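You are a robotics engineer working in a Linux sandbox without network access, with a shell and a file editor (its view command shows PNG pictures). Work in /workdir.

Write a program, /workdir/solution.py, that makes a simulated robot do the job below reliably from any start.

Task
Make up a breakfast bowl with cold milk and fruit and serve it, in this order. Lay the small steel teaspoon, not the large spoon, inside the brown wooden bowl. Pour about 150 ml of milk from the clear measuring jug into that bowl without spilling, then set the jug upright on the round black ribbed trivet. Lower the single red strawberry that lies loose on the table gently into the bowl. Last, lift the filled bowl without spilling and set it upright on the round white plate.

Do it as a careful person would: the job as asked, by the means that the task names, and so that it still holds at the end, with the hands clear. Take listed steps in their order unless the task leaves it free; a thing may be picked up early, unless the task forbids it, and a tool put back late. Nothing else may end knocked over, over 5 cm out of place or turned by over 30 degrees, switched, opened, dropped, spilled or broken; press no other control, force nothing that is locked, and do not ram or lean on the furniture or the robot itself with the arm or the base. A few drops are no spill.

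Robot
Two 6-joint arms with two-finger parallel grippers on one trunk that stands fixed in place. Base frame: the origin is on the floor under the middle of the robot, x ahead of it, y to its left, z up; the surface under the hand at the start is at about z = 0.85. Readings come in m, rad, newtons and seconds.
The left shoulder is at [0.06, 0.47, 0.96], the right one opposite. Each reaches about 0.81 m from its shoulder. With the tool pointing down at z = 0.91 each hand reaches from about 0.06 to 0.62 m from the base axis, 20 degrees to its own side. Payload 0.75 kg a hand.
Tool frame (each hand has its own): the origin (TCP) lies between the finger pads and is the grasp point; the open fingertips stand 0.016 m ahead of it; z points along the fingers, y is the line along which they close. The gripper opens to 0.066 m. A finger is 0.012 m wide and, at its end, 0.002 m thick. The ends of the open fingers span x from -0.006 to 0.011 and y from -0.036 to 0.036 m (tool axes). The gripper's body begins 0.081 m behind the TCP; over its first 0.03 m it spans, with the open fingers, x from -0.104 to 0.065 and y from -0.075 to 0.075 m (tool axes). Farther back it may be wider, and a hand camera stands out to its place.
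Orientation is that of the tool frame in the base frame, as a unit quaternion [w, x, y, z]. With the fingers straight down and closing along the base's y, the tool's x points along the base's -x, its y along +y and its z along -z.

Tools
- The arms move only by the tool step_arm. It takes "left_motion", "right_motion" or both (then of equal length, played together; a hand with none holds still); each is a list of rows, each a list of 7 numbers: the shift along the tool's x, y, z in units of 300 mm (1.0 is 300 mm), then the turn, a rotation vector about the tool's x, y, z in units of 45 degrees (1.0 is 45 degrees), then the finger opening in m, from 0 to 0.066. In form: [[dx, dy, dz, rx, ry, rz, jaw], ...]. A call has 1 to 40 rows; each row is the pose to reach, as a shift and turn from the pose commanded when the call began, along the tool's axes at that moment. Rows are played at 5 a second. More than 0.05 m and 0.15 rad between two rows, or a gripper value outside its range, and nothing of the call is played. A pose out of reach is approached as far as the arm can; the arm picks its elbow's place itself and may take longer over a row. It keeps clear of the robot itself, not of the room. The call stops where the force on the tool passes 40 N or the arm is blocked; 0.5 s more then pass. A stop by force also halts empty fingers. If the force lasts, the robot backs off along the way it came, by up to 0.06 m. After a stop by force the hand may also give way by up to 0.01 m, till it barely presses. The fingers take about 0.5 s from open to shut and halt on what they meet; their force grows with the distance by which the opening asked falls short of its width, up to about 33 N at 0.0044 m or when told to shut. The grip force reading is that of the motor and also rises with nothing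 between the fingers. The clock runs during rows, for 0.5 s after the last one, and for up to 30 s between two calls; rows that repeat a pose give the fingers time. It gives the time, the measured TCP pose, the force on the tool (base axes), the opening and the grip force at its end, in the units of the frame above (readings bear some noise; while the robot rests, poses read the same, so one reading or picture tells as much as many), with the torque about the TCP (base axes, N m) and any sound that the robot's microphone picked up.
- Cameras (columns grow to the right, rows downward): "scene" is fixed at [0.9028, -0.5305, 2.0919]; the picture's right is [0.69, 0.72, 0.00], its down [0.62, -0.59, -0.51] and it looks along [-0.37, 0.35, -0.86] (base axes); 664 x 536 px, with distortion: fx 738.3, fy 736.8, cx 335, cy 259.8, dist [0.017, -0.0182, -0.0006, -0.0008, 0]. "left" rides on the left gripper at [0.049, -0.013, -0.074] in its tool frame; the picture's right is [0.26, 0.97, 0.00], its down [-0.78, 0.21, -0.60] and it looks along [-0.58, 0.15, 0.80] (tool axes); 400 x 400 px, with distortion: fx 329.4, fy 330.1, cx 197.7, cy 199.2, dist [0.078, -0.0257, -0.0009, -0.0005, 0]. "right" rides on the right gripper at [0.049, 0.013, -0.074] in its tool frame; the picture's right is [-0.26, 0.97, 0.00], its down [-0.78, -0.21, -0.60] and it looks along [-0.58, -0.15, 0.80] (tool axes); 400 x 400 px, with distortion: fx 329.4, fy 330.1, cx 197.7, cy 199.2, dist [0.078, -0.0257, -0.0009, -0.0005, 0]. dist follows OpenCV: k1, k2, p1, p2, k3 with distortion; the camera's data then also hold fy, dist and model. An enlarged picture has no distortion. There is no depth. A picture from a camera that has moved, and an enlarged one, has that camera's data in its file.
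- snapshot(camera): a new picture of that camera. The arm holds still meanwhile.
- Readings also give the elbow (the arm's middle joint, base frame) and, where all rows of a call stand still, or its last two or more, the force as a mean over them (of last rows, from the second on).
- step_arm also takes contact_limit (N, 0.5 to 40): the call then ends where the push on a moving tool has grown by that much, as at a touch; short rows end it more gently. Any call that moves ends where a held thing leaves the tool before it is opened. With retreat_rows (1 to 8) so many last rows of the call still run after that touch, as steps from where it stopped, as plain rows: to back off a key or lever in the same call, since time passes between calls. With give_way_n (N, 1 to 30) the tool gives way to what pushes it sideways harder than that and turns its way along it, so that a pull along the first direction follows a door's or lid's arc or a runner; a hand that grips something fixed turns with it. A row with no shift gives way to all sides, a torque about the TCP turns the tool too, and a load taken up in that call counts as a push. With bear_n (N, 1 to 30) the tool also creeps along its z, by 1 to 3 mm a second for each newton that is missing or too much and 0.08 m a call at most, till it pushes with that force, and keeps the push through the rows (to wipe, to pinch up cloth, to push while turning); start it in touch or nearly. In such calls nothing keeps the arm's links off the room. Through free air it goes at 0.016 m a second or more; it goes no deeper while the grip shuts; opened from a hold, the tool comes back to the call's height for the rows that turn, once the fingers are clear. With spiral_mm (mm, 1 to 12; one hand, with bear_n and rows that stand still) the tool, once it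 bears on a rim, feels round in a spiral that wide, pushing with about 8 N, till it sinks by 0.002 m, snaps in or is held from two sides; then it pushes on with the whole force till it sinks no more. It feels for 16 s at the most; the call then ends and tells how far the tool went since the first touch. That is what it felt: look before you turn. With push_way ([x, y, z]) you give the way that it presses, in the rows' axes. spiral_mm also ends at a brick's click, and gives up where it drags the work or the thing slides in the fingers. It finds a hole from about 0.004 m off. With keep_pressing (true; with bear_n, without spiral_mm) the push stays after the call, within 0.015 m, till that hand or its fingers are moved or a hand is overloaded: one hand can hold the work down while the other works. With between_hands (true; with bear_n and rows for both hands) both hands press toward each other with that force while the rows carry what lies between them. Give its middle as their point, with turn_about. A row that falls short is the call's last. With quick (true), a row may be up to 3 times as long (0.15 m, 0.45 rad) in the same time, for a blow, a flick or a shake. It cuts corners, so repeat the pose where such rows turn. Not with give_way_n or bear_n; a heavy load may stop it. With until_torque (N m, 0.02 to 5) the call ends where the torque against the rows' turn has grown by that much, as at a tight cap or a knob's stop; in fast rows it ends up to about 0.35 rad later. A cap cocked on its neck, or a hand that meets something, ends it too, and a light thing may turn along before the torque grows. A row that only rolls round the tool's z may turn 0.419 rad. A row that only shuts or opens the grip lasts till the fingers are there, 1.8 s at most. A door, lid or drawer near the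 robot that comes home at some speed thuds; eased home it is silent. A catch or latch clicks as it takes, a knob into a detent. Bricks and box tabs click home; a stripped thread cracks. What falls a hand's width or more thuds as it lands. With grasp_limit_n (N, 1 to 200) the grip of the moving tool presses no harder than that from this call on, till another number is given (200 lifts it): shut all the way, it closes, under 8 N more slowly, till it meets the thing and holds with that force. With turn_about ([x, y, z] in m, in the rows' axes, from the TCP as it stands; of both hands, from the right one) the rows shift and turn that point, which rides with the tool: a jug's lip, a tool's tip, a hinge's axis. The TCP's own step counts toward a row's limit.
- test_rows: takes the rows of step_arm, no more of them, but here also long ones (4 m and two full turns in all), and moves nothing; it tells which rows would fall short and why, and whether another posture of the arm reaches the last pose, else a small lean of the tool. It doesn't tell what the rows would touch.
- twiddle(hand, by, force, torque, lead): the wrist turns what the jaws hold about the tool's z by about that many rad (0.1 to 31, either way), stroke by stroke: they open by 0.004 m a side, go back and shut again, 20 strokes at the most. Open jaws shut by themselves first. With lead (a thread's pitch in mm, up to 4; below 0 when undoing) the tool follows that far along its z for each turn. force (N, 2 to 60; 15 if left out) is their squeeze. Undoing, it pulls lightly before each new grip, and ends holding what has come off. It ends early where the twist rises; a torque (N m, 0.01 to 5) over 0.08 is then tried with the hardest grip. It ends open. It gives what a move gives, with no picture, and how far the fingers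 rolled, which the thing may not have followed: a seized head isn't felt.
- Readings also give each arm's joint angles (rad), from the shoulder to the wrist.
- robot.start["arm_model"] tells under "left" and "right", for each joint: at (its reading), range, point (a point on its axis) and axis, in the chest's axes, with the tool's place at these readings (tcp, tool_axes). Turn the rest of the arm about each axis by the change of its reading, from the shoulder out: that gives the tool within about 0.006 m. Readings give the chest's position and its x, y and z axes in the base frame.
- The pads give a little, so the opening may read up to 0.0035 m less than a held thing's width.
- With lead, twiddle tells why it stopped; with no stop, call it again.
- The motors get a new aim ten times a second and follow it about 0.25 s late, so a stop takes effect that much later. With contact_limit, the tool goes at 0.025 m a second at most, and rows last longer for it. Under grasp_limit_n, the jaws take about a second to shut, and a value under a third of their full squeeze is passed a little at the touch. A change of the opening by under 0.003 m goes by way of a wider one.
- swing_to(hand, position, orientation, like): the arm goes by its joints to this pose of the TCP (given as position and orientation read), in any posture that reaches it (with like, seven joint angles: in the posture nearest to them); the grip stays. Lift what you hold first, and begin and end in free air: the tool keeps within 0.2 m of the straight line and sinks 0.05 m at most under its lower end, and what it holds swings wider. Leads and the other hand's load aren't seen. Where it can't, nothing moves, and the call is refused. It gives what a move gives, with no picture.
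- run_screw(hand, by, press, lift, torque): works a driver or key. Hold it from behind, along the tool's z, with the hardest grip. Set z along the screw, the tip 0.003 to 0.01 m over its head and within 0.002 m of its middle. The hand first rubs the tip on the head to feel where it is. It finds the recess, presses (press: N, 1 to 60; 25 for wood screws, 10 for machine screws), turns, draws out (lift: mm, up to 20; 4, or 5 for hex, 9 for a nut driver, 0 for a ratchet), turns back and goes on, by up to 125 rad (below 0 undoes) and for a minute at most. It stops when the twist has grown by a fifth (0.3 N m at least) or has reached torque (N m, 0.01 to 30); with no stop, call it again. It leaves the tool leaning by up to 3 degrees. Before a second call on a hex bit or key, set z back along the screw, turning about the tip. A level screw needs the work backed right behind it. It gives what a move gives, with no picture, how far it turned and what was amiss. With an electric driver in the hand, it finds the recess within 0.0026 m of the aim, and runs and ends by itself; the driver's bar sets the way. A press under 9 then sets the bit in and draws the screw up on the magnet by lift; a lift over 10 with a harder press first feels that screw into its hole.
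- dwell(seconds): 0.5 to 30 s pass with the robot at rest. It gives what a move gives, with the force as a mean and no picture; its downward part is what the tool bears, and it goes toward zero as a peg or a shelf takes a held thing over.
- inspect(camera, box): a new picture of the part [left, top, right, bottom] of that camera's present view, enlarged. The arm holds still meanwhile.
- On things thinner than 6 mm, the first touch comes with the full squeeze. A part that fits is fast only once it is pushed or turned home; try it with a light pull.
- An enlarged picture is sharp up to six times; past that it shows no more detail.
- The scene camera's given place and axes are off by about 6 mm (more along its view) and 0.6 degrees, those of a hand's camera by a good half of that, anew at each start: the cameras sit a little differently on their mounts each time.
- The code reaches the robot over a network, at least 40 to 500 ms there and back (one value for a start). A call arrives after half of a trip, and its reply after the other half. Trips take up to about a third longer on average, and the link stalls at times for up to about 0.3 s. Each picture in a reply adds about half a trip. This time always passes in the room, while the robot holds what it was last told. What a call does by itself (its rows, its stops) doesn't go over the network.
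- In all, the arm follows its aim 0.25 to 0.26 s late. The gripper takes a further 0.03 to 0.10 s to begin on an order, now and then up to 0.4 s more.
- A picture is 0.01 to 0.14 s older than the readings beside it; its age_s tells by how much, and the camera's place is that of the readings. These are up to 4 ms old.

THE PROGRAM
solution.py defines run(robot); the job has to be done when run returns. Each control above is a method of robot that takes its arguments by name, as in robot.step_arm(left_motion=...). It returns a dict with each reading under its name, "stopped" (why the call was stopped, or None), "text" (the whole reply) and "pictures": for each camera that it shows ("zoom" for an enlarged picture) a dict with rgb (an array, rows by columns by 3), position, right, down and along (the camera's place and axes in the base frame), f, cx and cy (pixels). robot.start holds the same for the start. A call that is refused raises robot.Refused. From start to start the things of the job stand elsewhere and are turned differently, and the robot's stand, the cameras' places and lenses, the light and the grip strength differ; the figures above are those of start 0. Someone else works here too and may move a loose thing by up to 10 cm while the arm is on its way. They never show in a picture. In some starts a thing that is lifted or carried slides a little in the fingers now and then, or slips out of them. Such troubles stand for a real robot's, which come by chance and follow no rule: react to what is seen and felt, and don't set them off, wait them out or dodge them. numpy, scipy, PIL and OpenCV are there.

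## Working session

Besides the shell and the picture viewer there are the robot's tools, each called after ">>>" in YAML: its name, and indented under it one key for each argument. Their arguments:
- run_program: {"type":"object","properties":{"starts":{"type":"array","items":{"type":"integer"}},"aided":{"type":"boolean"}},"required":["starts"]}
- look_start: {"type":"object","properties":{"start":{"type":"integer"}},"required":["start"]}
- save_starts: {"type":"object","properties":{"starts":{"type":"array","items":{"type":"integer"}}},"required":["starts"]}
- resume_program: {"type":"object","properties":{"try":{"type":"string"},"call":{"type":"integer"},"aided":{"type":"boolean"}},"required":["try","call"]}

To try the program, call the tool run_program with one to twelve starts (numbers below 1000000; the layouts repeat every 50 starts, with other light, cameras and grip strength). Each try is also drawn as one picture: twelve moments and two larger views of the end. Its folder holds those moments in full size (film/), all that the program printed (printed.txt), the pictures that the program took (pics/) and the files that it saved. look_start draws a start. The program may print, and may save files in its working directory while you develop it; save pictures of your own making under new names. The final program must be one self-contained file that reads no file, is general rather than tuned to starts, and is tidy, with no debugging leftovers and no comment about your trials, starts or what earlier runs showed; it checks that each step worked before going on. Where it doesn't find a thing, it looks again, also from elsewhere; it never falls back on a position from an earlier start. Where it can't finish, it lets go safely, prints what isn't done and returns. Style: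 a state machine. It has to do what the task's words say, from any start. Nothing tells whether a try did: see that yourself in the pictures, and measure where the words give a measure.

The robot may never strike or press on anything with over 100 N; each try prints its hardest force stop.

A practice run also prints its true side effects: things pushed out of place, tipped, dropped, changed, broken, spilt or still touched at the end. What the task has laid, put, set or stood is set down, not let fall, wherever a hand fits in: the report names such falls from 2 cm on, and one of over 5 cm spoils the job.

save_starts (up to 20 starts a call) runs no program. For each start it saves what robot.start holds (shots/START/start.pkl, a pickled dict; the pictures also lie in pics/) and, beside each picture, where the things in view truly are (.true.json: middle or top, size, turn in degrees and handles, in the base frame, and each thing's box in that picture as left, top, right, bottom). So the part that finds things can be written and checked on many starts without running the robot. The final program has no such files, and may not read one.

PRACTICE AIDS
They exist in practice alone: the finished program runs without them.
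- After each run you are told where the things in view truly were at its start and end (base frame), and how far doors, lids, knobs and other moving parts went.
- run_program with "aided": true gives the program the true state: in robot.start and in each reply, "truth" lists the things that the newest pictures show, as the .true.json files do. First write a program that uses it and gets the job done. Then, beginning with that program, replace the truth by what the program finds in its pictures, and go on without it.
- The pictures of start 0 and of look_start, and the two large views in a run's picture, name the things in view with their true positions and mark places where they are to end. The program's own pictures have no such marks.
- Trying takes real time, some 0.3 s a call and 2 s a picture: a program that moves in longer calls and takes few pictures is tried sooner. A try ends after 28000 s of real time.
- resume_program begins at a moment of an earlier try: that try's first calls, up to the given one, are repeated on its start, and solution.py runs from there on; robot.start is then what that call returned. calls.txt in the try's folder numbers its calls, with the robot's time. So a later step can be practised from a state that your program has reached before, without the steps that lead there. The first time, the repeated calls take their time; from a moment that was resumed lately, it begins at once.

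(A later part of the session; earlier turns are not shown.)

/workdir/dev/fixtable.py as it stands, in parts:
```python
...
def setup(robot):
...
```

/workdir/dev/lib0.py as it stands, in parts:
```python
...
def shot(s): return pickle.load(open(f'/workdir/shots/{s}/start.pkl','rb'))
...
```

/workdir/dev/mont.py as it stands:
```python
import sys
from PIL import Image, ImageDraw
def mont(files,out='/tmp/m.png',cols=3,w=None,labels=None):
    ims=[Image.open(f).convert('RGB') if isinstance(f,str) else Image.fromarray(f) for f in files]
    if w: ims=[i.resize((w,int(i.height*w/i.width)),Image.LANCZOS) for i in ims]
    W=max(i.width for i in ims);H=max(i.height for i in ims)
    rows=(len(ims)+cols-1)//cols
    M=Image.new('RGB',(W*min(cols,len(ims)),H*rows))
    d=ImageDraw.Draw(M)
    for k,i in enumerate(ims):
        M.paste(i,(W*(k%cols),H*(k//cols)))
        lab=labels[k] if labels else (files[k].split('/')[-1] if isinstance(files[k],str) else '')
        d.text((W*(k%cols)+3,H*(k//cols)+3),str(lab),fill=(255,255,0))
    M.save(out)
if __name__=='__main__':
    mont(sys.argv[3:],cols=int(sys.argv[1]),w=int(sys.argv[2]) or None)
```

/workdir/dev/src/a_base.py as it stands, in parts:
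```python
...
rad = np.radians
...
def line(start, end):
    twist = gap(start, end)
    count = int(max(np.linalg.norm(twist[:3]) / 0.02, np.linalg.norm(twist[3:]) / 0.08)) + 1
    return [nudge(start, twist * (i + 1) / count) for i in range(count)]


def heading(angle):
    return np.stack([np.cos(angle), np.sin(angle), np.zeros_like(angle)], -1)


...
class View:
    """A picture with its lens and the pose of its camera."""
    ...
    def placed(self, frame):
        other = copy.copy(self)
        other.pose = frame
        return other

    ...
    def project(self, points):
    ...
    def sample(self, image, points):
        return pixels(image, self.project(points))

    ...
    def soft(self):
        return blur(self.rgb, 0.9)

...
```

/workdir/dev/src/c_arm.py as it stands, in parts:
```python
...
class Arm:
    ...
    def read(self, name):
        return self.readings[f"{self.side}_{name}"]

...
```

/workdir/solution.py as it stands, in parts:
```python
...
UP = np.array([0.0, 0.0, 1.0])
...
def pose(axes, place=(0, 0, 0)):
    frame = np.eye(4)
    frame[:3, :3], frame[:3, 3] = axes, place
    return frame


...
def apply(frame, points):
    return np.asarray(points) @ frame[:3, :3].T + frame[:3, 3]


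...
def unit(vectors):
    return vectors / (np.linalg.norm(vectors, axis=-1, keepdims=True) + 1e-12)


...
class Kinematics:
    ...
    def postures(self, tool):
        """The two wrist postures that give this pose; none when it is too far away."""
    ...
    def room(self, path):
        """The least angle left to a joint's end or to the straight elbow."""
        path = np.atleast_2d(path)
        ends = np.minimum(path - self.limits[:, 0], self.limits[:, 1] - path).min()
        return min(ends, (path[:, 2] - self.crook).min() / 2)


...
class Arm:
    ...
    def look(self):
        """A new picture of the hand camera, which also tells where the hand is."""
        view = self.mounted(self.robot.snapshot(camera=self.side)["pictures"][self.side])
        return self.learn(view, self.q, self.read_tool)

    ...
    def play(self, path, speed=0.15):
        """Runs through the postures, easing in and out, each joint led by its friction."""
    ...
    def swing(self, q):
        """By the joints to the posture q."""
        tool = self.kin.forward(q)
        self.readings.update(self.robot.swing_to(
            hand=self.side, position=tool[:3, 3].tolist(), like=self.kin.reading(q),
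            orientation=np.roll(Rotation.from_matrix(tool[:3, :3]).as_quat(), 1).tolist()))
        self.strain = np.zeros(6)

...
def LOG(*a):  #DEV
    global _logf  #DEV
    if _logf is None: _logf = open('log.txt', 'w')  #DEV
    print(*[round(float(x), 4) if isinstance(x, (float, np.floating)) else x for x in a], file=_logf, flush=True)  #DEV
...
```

```bash
cd /workdir && P=runs/009_start1/pics && python3 dev/mont.py 4 440 $P/020_left.png $P/025_left.png $P/028_left.png $P/038_left.png $P/029_zoom.png $P/033_zoom.png $P/037_zoom.png $P/098_zoom.png && cp /tmp/m.png /tmp/m1.png && python3 dev/mont.py 4 440 $P/049_zoom.png $P/053_zoom.png $P/057_zoom.png $P/061_zoom.png $P/065_zoom.png $P/069_zoom.png $P/073_zoom.png $P/077_zoom.png $P/081_zoom.png $P/104_zoom.png $P/105_zoom.png && ls runs/009_start1; cat runs/009_start1/printed.txt
```

```text
calls.txt
data.pkl
film
film.png
log.txt
pics
printed.txt
solution.py
```

View /tmp/m1.png

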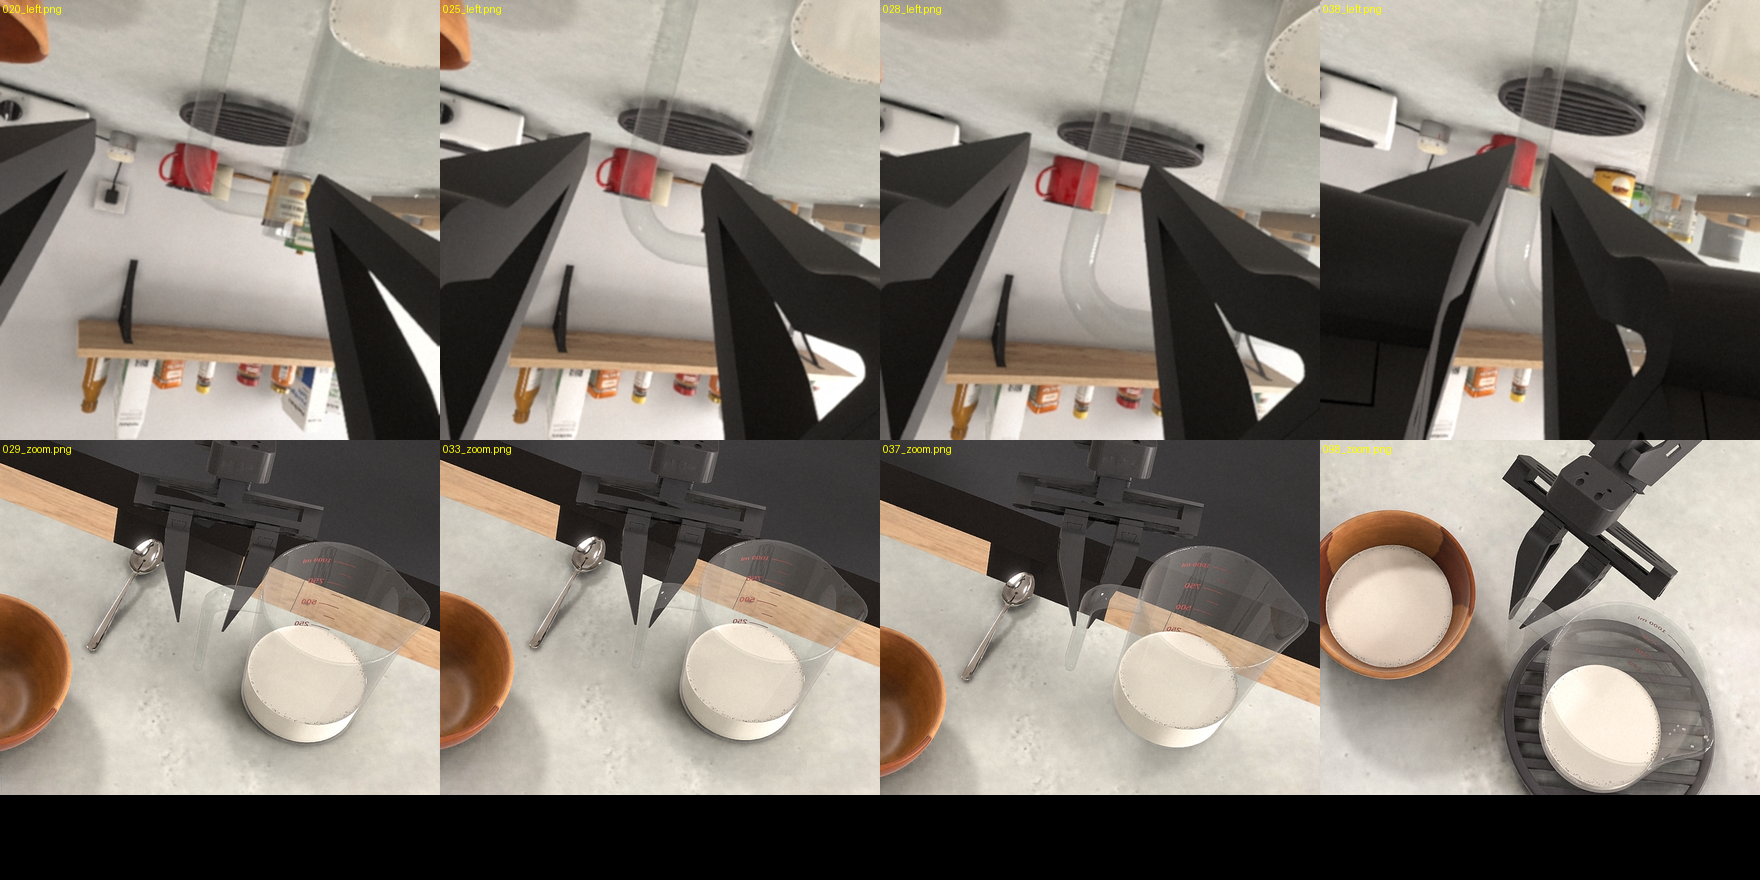

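View /tmp/m.png

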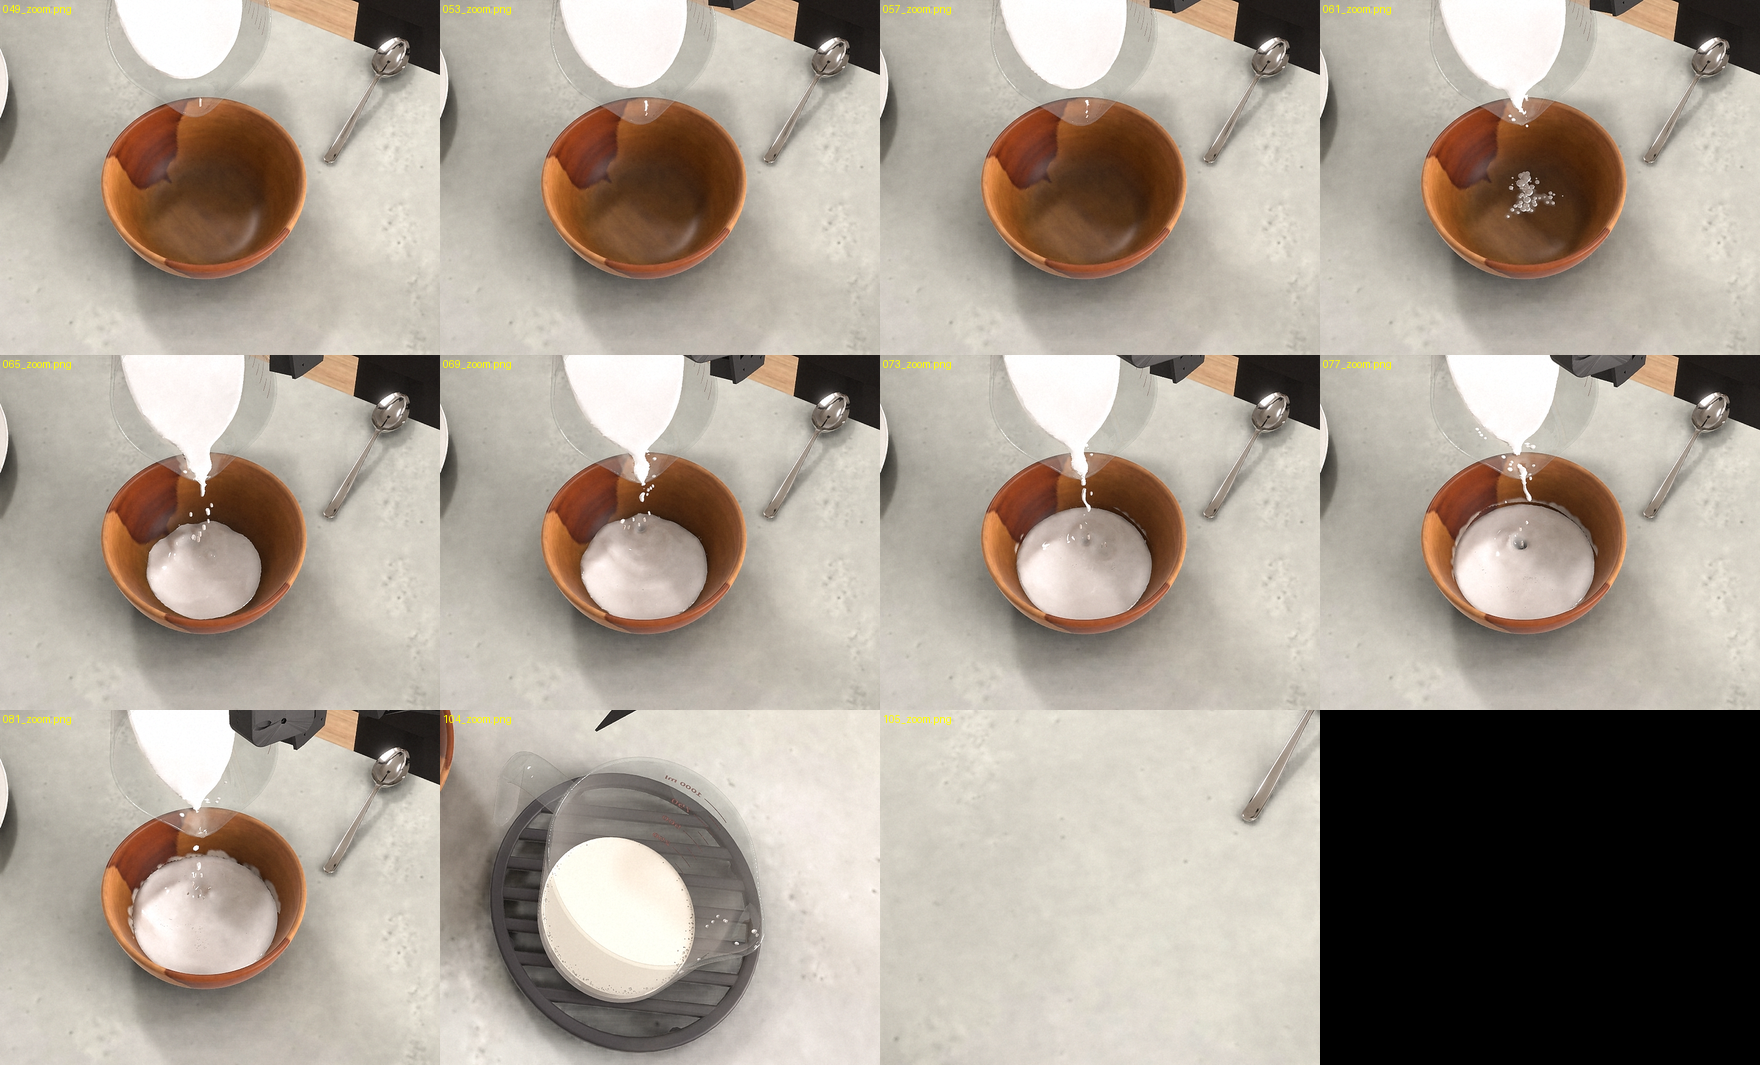

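```bash
cd /workdir && cat dev/lib0.py && cat dev/mont.py && P=runs/009_start1/pics && cat $P/104_zoom.json && ls $P | grep true; tail -20 runs/009_start1/calls.txt | cut -c1-200; python3 - <<'E'
import pickle
D,cam=pickle.load(open('/workdir/runs/009_start1/data.pkl','rb'))
for t in D[-2]['truth']: print(t)
E
```

```text
import numpy as np, cv2, pickle, json
from scipy.spatial.transform import Rotation as Rot
TABLE=0.85
class Cam:
    def __init__(s,p):
        s.rgb=p['rgb']; s.pos=np.array(p['position'],float)
        R=np.stack([p['right'],p['down'],p['along']],1).astype(float)
        u,_,vt=np.linalg.svd(R); s.R=u@vt
        s.fx=p['f']; s.fy=p.get('fy',p['f']); s.cx=p['cx']; s.cy=p['cy']
        s.dist=np.array(p.get('dist',np.zeros(5)),float)
    def proj(s,P):
        d=(np.asarray(P,float)-s.pos)@s.R
        z=np.maximum(d[...,2],1e-3)
        x=d[...,0]/z;y=d[...,1]/z
        k1,k2,p1,p2,k3=s.dist
        r2=np.minimum(x*x+y*y,1.2); k=1+r2*(k1+r2*(k2+r2*k3))
        xd=x*k+2*p1*x*y+p2*(r2+2*x*x); yd=y*k+p1*(r2+2*y*y)+2*p2*x*y
        return np.stack([s.cx+s.fx*xd,s.cy+s.fy*yd],-1)
    def rays(s,uv):
        uv=np.asarray(uv,float)
        K=np.array([[s.fx,0,s.cx],[0,s.fy,s.cy],[0,0,1]])
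        n=cv2.undistortPoints(uv.reshape(-1,1,2),K,s.dist).reshape(uv.shape)
        return np.concatenate([n,np.ones(n.shape[:-1]+(1,))],-1)@s.R.T
    def plane(s,uv,z):
        r=s.rays(uv); return s.pos+r*((z-s.pos[2])/r[...,2])[...,None]
    def onplane(s,uv,p0,n):
        r=s.rays(uv); return s.pos+r*(((p0-s.pos)@n)/(r@n))[...,None]
    def top(s,x0,x1,y0,y1,res,z=TABLE):
        X,Y=np.meshgrid(np.arange(x0,x1,res),np.arange(y0,y1,res),indexing='ij')
        uv=s.proj(np.stack([X,Y,np.full_like(X,z)],-1)).astype(np.float32)
        return cv2.remap(s.rgb,uv[...,0],uv[...,1],cv2.INTER_LINEAR)
def shot(s): return pickle.load(open(f'/workdir/shots/{s}/start.pkl','rb'))
def truth(s):
    T={}
    for c in ('scene','left','right'):
        for t in json.load(open(f'/workdir/shots/{s%50}/pics/000_{c}.true.json'))['things']:
            if 'top' in t: t['centre']=t['top']
            T.setdefault(t['name'],t)
            if 'box' in t: T[t['name']]['box_'+c]=t['box']
    return T
import copy
from scipy.optimize import least_squares
def moved(c,x):
    c=copy.copy(c); c.pos=c.pos+x[:3]; c.R=Rot.from_rotvec(x[3:6]).as_matrix()@c.R; return c
def sample(img,uv):
    sh=uv.shape[:-1]; m=uv.reshape(-1,uv.shape[-2] if uv.ndim>2 else 1,2).astype(np.float32)
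    return cv2.remap(img,m[...,0],m[...,1],cv2.INTER_LINEAR,borderMode=cv2.BORDER_REPLICATE).reshape(sh+img.shape[2:])
def lathe(profile,n=180):
    a=np.arange(n)*2*np.pi/n
    return np.concatenate([np.stack([r*np.cos(a),r*np.sin(a),np.full(n,z)],1) for r,z in profile])
DIRS=np.stack([np.cos(np.arange(72)*np.pi/36),np.sin(np.arange(72)*np.pi/36)],1)
def outline(cam,P):
    uv=cam.proj(P); k=np.argmax(uv@DIRS.T,0); return uv[k],k
def edges(f,uv,n,reach):
    t=np.arange(-reach,reach+.1,0.5)
    v=sample(f,uv[:,None]+n[:,None]*t[None,:,None]); d=v[:,:-2]-v[:,2:]; t=t[1:-1]
    k=np.argmax(d*np.exp(-0.5*(t/reach)**2),1)
    e=uv+n*t[k][:,None]; h,w=f.shape
    ok=(e[:,0]>3)&(e[:,1]>3)&(e[:,0]<w-4)&(e[:,1]<h-4)
    return e,d[np.arange(len(k)),k]*ok
def feat(rgb,kind):
    a=cv2.GaussianBlur(rgb.astype(np.float32),(0,0),1.0)
    if kind=='wooden bowl': return np.minimum((a[...,0]-a[...,2])/(a[...,0]+a[...,2]+10),0.3)
    g=a.mean(2)/255
    return -g if kind=='trivet' else g
import sys
from PIL import Image, ImageDraw
def mont(files,out='/tmp/m.png',cols=3,w=None,labels=None):
    ims=[Image.open(f).convert('RGB') if isinstance(f,str) else Image.fromarray(f) for f in files]
    if w: ims=[i.resize((w,int(i.height*w/i.width)),Image.LANCZOS) for i in ims]
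    W=max(i.width for i in ims);H=max(i.height for i in ims)
    rows=(len(ims)+cols-1)//cols
    M=Image.new('RGB',(W*min(cols,len(ims)),H*rows))
    d=ImageDraw.Draw(M)
    for k,i in enumerate(ims):
        M.paste(i,(W*(k%cols),H*(k//cols)))
        lab=labels[k] if labels else (files[k].split('/')[-1] if isinstance(files[k],str) else '')
        d.text((W*(k%cols)+3,H*(k//cols)+3),str(lab),fill=(255,255,0))
    M.save(out)
if __name__=='__main__':
    mont(sys.argv[3:],cols=int(sys.argv[1]),w=int(sys.argv[2]) or None)
{"position": [0.9885, 0.2162, 1.7724], "right": [-0.4621, 0.8868, 0.0], "down": [0.729, 0.3799, -0.5695], "along": [-0.505, -0.2632, -0.822], "f": 1972.7, "cx": -101.0, "cy": -434.4, "age_s": 0.074}75 120.3 s snapshot
76 128.5 s step_arm
77 128.9 s snapshot
78 130.5 s step_arm
79 132.2 s step_arm
80 133.6 s step_arm
81 135.0 s step_arm
82 136.4 s step_arm
83 137.9 s step_arm
84 139.3 s step_arm
85 140.8 s step_arm
86 141.2 s snapshot
87 141.7 s inspect
88 143.7 s step_arm
89 144.1 s snapshot
90 146.3 s step_arm
91 147.8 s step_arm
92 148.1 s snapshot
93 148.7 s inspect
94 149.2 s inspect
{'name': 'teaspoon', 'centre': [0.338, 0.037, 0.857], 'size': [0.14, 0.029, 0.014], 'yaw': 177.0, 'tilt': 0, 'foot_top_z': [0.85, 0.864], 'handles': [[0.357, 0.036, 0.857]]}
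{'name': 'wooden bowl', 'centre': [0.703, 0.057, 0.882], 'size': [0.154, 0.154, 0.063], 'yaw': 156.0, 'tilt': 0, 'foot_top_z': [0.85, 0.913]}
{'name': 'measuring jug', 'centre': [0.717, 0.255, 0.94], 'size': [0.173, 0.12, 0.145], 'yaw': -103.0, 'tilt': 0, 'foot_top_z': [0.868, 1.013], 'handles': [[0.699, 0.176, 0.948]]}
{'name': 'trivet', 'top': [0.706, 0.272, 0.868], 'size': [0.122, 0.122], 'yaw': 112.0}
{'name': 'strawberry', 'centre': [0.318, -0.197, 0.863], 'size': [0.04, 0.032, 0.03], 'yaw': -135.0, 'tilt': 21, 'foot_top_z': [0.839, 0.886]}
{'name': 'side plate', 'centre': [0.52, -0.312, 0.86], 'size': [0.2, 0.197, 0.02], 'yaw': -134.0, 'tilt': 0, 'foot_top_z': [0.85, 0.87]}
{'name': 'trivet', 'centre': [0.706, 0.272, 0.859], 'size': [0.18, 0.18, 0.018], 'yaw': 112.0, 'tilt': 0, 'foot_top_z': [0.85, 0.868]}
{'name': 'left hot plate heat dial', 'centre': [0.928, -0.04, 0.893], 'handles': [[0.93, -0.04, 0.893]], 'moves': 'turns', 'axis': [-0.98, 0.0, 0.18], 'pivot': [0.939, -0.04, 0.891], 'now': 210.0, 'shut_open': [210.0, 0.0]}
{'name': 'enamel milk pot', 'centre': [1.037, 0.293, 0.9], 'size': [0.15, 0.11, 0.1], 'yaw': -115.0, 'tilt': 0, 'foot_top_z': [0.85, 0.95], 'handles': [[1.007, 0.23, 0.914]]}
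```

```bash
cd /workdir && cat > dev/t_level.py <<'E'
import sys; sys.path.insert(0,'dev')
exec(open('dev/src/a_base.py').read())
import pickle
from mont import mont
D,cam=pickle.load(open('/workdir/runs/009_start1/data.pkl','rb'))
def circ(c,r,z): 
    a=np.linspace(0,2*np.pi,73); return np.r_[c[:2],z]+r*heading(a)
def draw(v,curves,S=2):
    im=cv2.resize(v.rgb.astype(np.uint8),None,fx=S,fy=S,interpolation=cv2.INTER_CUBIC)
    for P,col in curves:
        for u in (v.project(P)+.5)*S-.5: cv2.circle(im,tuple(np.round(u).astype(int)),1,col,-1)
    return im
v=View(D[-2]['pictures']['zoom']).placed(cam)
c=np.array([0.717,0.255,0])-0.0145*heading(rad(-103.))
im=draw(v,[(circ(c,.051,.868),(255,0,0)),(circ(c,.0495,.868+.016),(0,160,0)),(circ(c,.05,.868+.03),(0,0,255)),(circ(c,.06,.868+.145),(255,0,0))])
mont([im])
E
python3 dev/t_level.py
```

```text
(no output)
```

View /tmp/m.png

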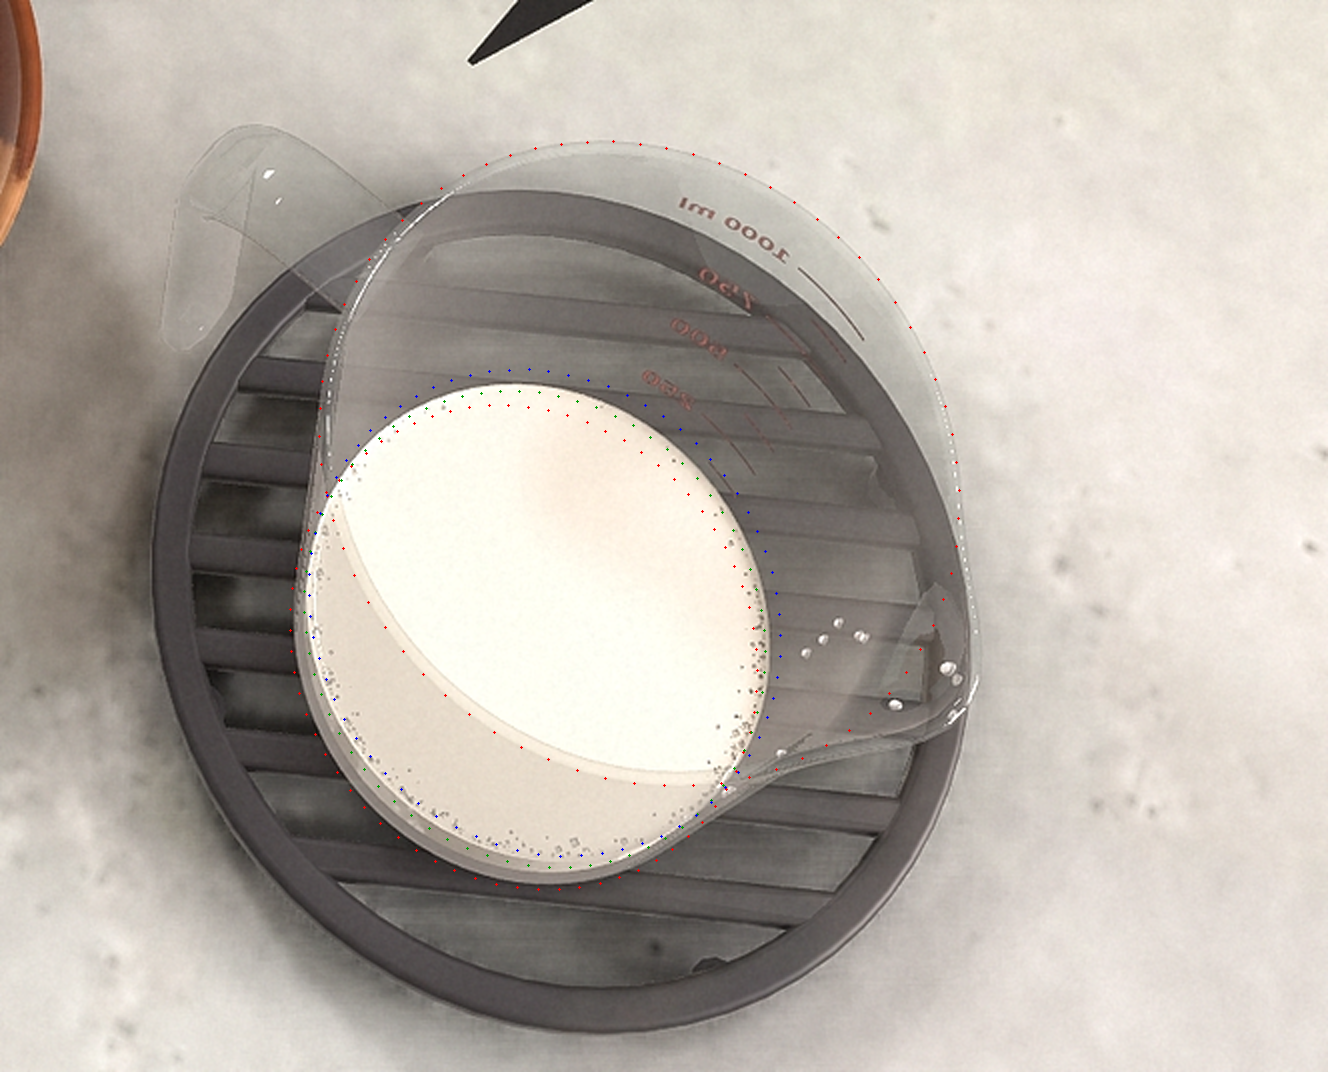

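```bash
cd /workdir && python3 - <<'E'
import sys; sys.path.insert(0,'dev')
import pickle
from mont import mont
S=[0,1,2,3,5,6,7,10,15,29,31,36]
Z={s:pickle.load(open(f'runs/006_start{s}/zooms.pkl','rb')) for s in S}
print(Z[0]['zoom'].keys(), Z[0]['start']['arm_model']['left'])
mont([Z[s]['zoom']['measuring jug']['rgb'] for s in S],'/tmp/m1.png',4,470,S)
mont([Z[s]['zoom']['teaspoon']['rgb'] for s in S],'/tmp/m2.png',6,300,S)
E
```

```text
dict_keys(['teaspoon', 'wooden bowl', 'measuring jug', 'trivet', 'strawberry', 'side plate']) {'at': [1.04598, 0.24923, 0.0, 1.04894, 0.00035, 1.8572, 1.04301], 'range': [[-3.05433, 3.05433], [-1.81514, 1.22173], [0.0, 0.0], [0.03491, 3.10669], [-3.05433, 3.05433], [-1.8326, 2.19911], [-3.05433, 3.05433]], 'point': [[0.06, 0.47, -0.048], [0.06, 0.47, 0.0], [0.06, 0.47, 0.0], [0.126, 0.356, 0.276], [0.2225, 0.1893, 0.3299], [0.2708, 0.106, 0.3568], [0.2701, 0.1072, 0.252]], 'axis': [[0.0, 0.0, -1.0], [0.8654, 0.5011, 0.0], [0.0, 0.0, 0.0], [0.8654, 0.5011, 0.0], [-0.4826, 0.8334, -0.2692], [0.8654, 0.5011, -0.0003], [0.0071, -0.0118, 0.9999]], 'slides': [False, False, False, False, False, False, False], 'tcp': [0.2695, 0.1083, 0.1571], 'tool_axes': [[-1.0, 0.0021, 0.0064], [0.0022, 0.9999, 0.0118], [-0.0064, 0.0118, -0.9999]]}
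```

View /tmp/m1.png

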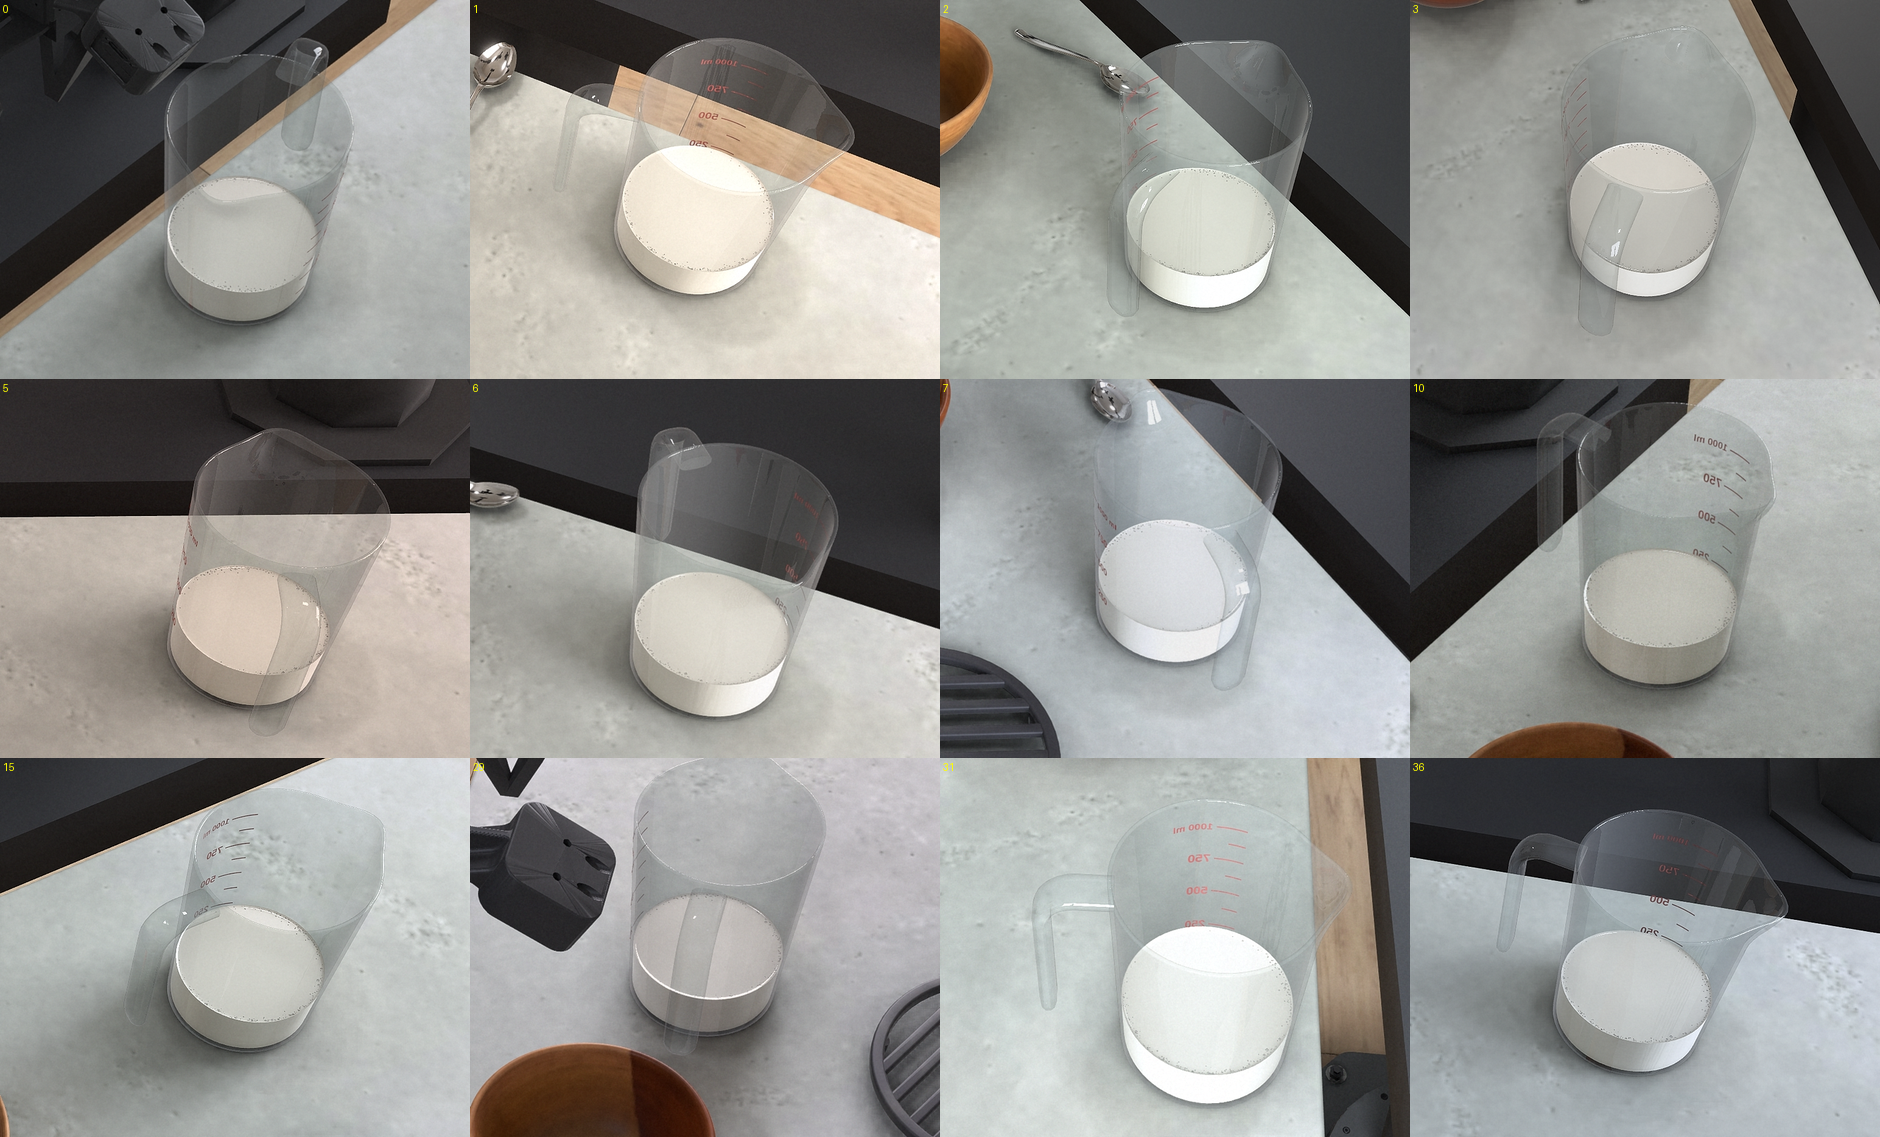

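View /tmp/m2.png

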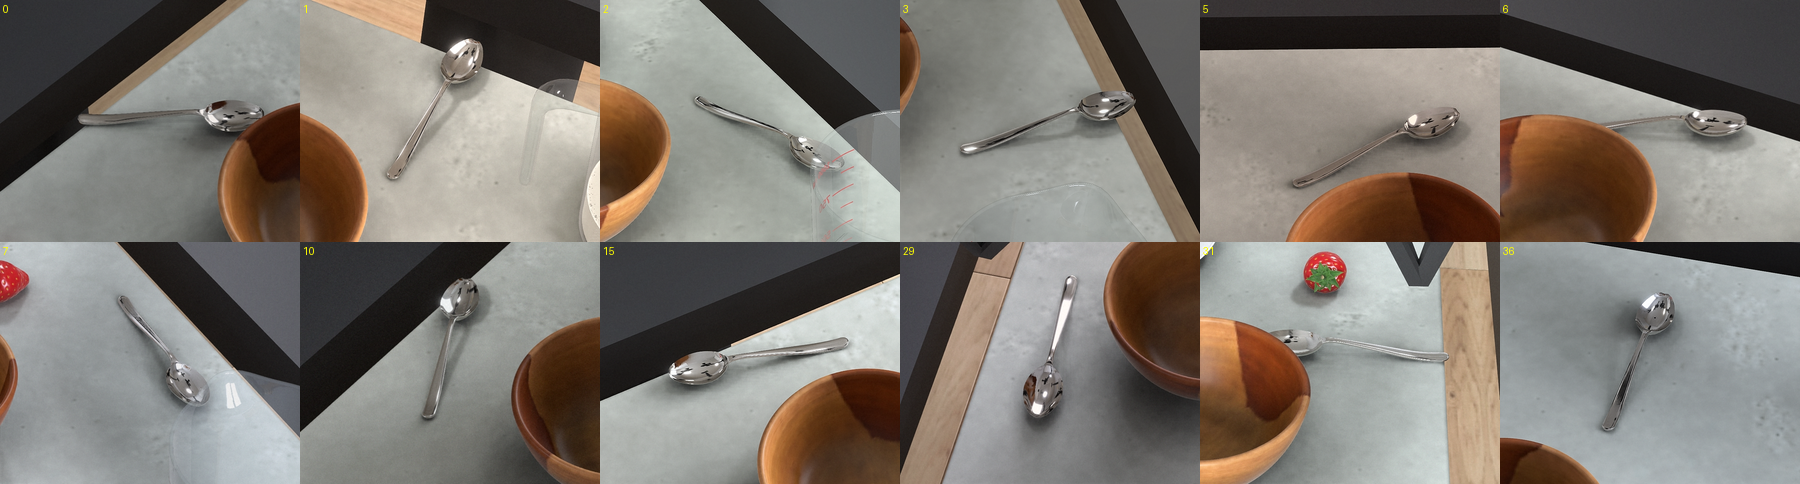

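```bash
cd /workdir && python3 - <<'E'
import sys; sys.path.insert(0,'dev')
from lib0 import *
for s in (31,29,1,7):
    st=shot(s);T=truth(s); print(s,st['pictures']['scene']['position'],{k:T[k]['centre'][:2] for k in ('measuring jug','wooden bowl','trivet','side plate')})
E
cat > dev/e4.py <<'E'
def run(robot):
    st,L,R,truth,zoom,cam=setup(robot); K=R.kin; D=[]
    c=np.array([0.48,-0.25,1.08]); d=unit(c-cam[:3,3]); side=unit(np.cross(d,UP)); up=np.cross(side,d)
    for z in (-UP,unit(-up-0.3*UP),unit(side-0.6*UP),unit(-side-0.6*UP)):
        x=unit(np.cross(z,[0.3,1,0.])); T=pose(np.stack([x,np.cross(z,x),z],1),c+0.08*z)
        P=[q for q in K.postures(T) if K.room(np.r_[q[:5],0])>0.02]
        if not P: LOG('none',z); continue
        q=min(P,key=lambda q:abs(q[3])); q[5]=-2.75
        R.swing(q)
        for r in np.linspace(-2.75,2.75,8):
            q[5]=r; R.play(np.linspace(R.q,q,10)[1:]); R.look()
            D.append((R.tool,R.q,zoom(apply(R.tool,(0,0,-.1)),0.17)['pictures']['zoom']))
    _pk.dump((D,cam),open('data.pkl','wb'))
E
cat dev/src/{a_base,c_arm,z_dev}.py dev/fixtable.py > solution.py; echo >> solution.py; cat dev/e4.py >> solution.py
```

```text
31 [0.3277 0.7366 1.5631] {'measuring jug': [0.316, 0.283], 'wooden bowl': [0.405, -0.026], 'trivet': [0.663, 0.212], 'side plate': [0.508, -0.277]}
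29 [ 0.4564 -0.6188  1.7411] {'measuring jug': [0.433, 0.242], 'wooden bowl': [0.389, 0.056], 'trivet': [0.643, 0.21], 'side plate': [0.446, -0.247]}
1 [0.9885 0.2162 1.7724] {'measuring jug': [0.364, 0.2], 'wooden bowl': [0.5, -0.029], 'trivet': [0.706, 0.272], 'side plate': [0.52, -0.312]}
7 [0.8658 0.8255 1.7991] {'measuring jug': [0.352, 0.195], 'wooden bowl': [0.473, -0.067], 'trivet': [0.564, 0.218], 'side plate': [0.471, -0.316]}
```

>>> run_program:
  starts: [31]
  aided: true

```text
start 31: the program ran to its end; ended at 144 s after 81 calls; force stops 0; side effects: none; picture: runs/010_start31/film.png
truly, at the start (base frame, m): teaspoon middle [0.297, -0.144, 0.857], turned 1.0 degrees; wooden bowl middle [0.405, -0.026, 0.882], turned 81.0 degrees; measuring jug middle [0.316, 0.283, 0.922], turned 4.0 degrees; trivet top [0.663, 0.212, 0.868], turned 108.0 degrees; strawberry middle [0.322, -0.235, 0.863], turned 86.0 degrees; side plate middle [0.508, -0.277, 0.86], turned -172.0 degrees
truly, at the end (base frame, m): teaspoon middle [0.297, -0.144, 0.857], turned 1.0 degrees; wooden bowl middle [0.405, -0.026, 0.882], turned 81.0 degrees; measuring jug middle [0.316, 0.283, 0.922], turned 4.0 degrees; trivet top [0.663, 0.212, 0.868], turned 108.0 degrees; strawberry middle [0.322, -0.235, 0.863], turned 86.0 degrees; side plate middle [0.508, -0.277, 0.86], turned -172.0 degrees; kitchen scale tare button middle [0.664, -0.305, 0.869], slid to -0.0 (shut 0.0, open 0.002); kitchen scale middle [0.75, -0.25, 0.859], turned -90.0 degrees; right hot plate heat dial middle [0.878, -0.27, 0.893], turned to 210.0 degrees (shut 210.0, open 0.0); left hot plate heat dial middle [0.878, -0.04, 0.893], turned to 210.0 degrees (shut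 210.0, open 0.0)
truly, parts that move: kitchen scale tare button slides from 0 (shut) to 2 (open) mm: -0 at the start, -0 to -0 on the way, -0 at the end; right hot plate heat dial turns from 210 (shut) to 0 (open) degrees: 210 at the start, 210 to 210 on the way, 210 at the end; left hot plate heat dial turns from 210 (shut) to 0 (open) degrees: 210 at the start, 210 to 210 on the way, 210 at the end
```

```bash
cd /workdir && cat > dev/t_carve.py <<'E'
import sys; sys.path.insert(0,'dev')
exec(open('dev/src/a_base.py').read())
import pickle
from mont import mont
D,cam=pickle.load(open('/workdir/runs/010_start31/data.pkl','rb'))
print(len(D))
g=np.mgrid[-130:101:2,-100:101:2,-240:31:2].transpose(1,2,3,0)/1000
miss=np.zeros(g.shape[:3],int)
for T,q,p in D:
    v=View(p).placed(cam); m=(v.soft.max(2)>150).astype(np.float32)
    miss+=np.nan_to_num(v.sample(m,apply(T,g)))>0.5
occ=miss<=1
np.save('dev/occ.npy',occ)
def show(a,x0,y0):
    im=cv2.resize((255-np.clip(a*6+(a>0)*60,0,255)).astype(np.uint8),None,fx=4,fy=4,interpolation=0); im=np.dstack([im]*3).copy()
    for k in range(-240,240,20):
        cv2.line(im,(0,(k-y0)*2+2),(1000,(k-y0)*2+2),(255,0,0) if k==0 else (120,160,255)); cv2.line(im,((k-x0)*2+2,0),((k-x0)*2+2,1000),(255,0,0) if k==0 else (120,160,255))
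    return im
mont([show(occ.sum(1).T,-130,-240),show(occ.sum(0).T,-100,-240),show(occ.sum(2).T,-130,-100)]+[cv2.resize(D[i][2]['rgb'],(464,375)) for i in (1,10,12)],cols=3,labels=['x-z','y-z','x-y','','',''])
E
python3 dev/t_carve.py; grep -c 'no match' runs/010_start31/log.txt; grep look runs/010_start31/log.txt | cut -c1-100 | tail -22
```

```text
24
0
right look 164 err [0.6 -7.4 0.2 | -0.6 2.4 2.4] new [0.1 0.5 -0.9 | -0.1 -0.1 -0.0] sd [0.6 0.3 0.6
right look 163 err [2.6 -6.8 -2.2 | -0.2 2.4 2.5] new [1.5 0.7 -2.9 | 0.3 0.0 0.1] sd [0.4 0.4 0.7 |
right look 63 err [1.9 -9.1 -0.7 | -0.1 2.4 2.7] new [-0.9 -2.0 0.2 | 0.1 0.0 0.1] sd [0.4 0.7 0.8 |
right look 42 err [1.9 -11.6 3.3 | 0.9 2.5 2.5] new [0.7 -2.2 2.7 | 1.1 0.1 -0.1] sd [0.6 1.9 1.6 | 
right look 46 err [4.0 -11.5 -0.6 | 0.0 3.2 1.9] new [2.4 -2.7 -1.9 | 0.1 0.9 -0.6] sd [2.3 2.0 2.4 
right look 138 err [0.7 -9.0 -0.7 | -0.7 2.5 2.5] new [-0.3 1.0 -0.7 | -0.3 0.2 0.3] sd [0.7 1.1 1.0
right look 155 err [0.3 -6.5 2.1 | -0.7 1.3 3.1] new [0.0 0.8 1.4 | -0.3 -0.2 0.1] sd [0.7 0.7 0.9 |
right look 127 err [-0.5 -6.8 1.0 | -0.3 1.5 3.0] new [-0.7 0.1 -0.2 | 0.1 0.1 -0.1] sd [0.5 0.3 0.4
right look 130 err [0.4 -5.3 -1.0 | -0.1 1.4 3.0] new [-0.2 1.1 -1.2 | 0.1 -0.1 -0.0] sd [0.6 0.4 0.
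right look 186 err [2.0 -4.9 -1.3 | 0.0 1.6 3.1] new [0.1 0.8 0.2 | -0.1 0.1 0.0] sd [0.3 0.4 0.5 | 
right look 115 err [2.2 -7.0 -0.9 | 0.3 1.6 3.1] new [0.4 -0.1 -0.6 | 0.0 0.0 -0.0] sd [0.4 0.8 0.9 
right look 62 err [1.7 -8.9 0.8 | 0.4 1.6 3.0] new [-0.0 -0.9 0.4 | 0.1 0.1 0.0] sd [1.0 0.8 0.5 | 0
right look 93 err [1.5 -8.3 -0.2 | -0.0 1.7 2.8] new [0.3 0.6 -0.6 | -0.2 0.1 -0.0] sd [1.2 1.3 1.3 
right look 167 err [0.5 -8.1 -0.7 | -0.3 1.7 2.9] new [-0.1 -0.1 -0.5 | -0.1 0.1 0.0] sd [0.6 0.7 0.
right look 60 err [8.0 -15.4 -3.5 | -2.3 0.7 -0.5] new [-0.1 -1.4 0.0 | 0.3 0.1 0.1] sd [0.8 1.2 0.7
right look 99 err [9.3 -14.1 -4.3 | -2.5 1.0 -0.5] new [1.4 0.2 -0.4 | -0.0 0.2 0.1] sd [0.7 0.7 0.8
right look 165 err [8.6 -11.8 -6.0 | -2.5 0.8 -0.7] new [-0.2 1.5 -1.6 | 0.0 -0.2 -0.1] sd [0.4 0.4 
right look 165 err [9.0 -10.8 -4.7 | -2.6 0.9 -0.6] new [0.7 1.0 0.1 | -0.1 0.0 0.0] sd [0.6 0.5 0.6
right look 169 err [11.6 -11.2 -6.9 | -2.2 0.8 -0.3] new [2.7 0.4 -3.3 | 0.4 -0.1 0.2] sd [1.3 2.1 2
right look 42 err [22.6 -30.6 -21.6 | -1.3 -1.3 1.0] new [12.6 -18.2 -17.7 | 1.0 -2.2 1.3] sd [9.9 8
right look 53 err [10.4 -22.9 -4.5 | -1.0 0.2 0.2] new [1.0 -8.4 -0.9 | 1.4 -0.5 0.7] sd [2.5 5.5 5.
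right look 36 err [8.4 -24.0 -12.1 | -1.8 -0.6 0.6] new [-0.5 -9.5 -8.5 | 0.5 -1.3 0.9] sd [1.0 1.9 
```

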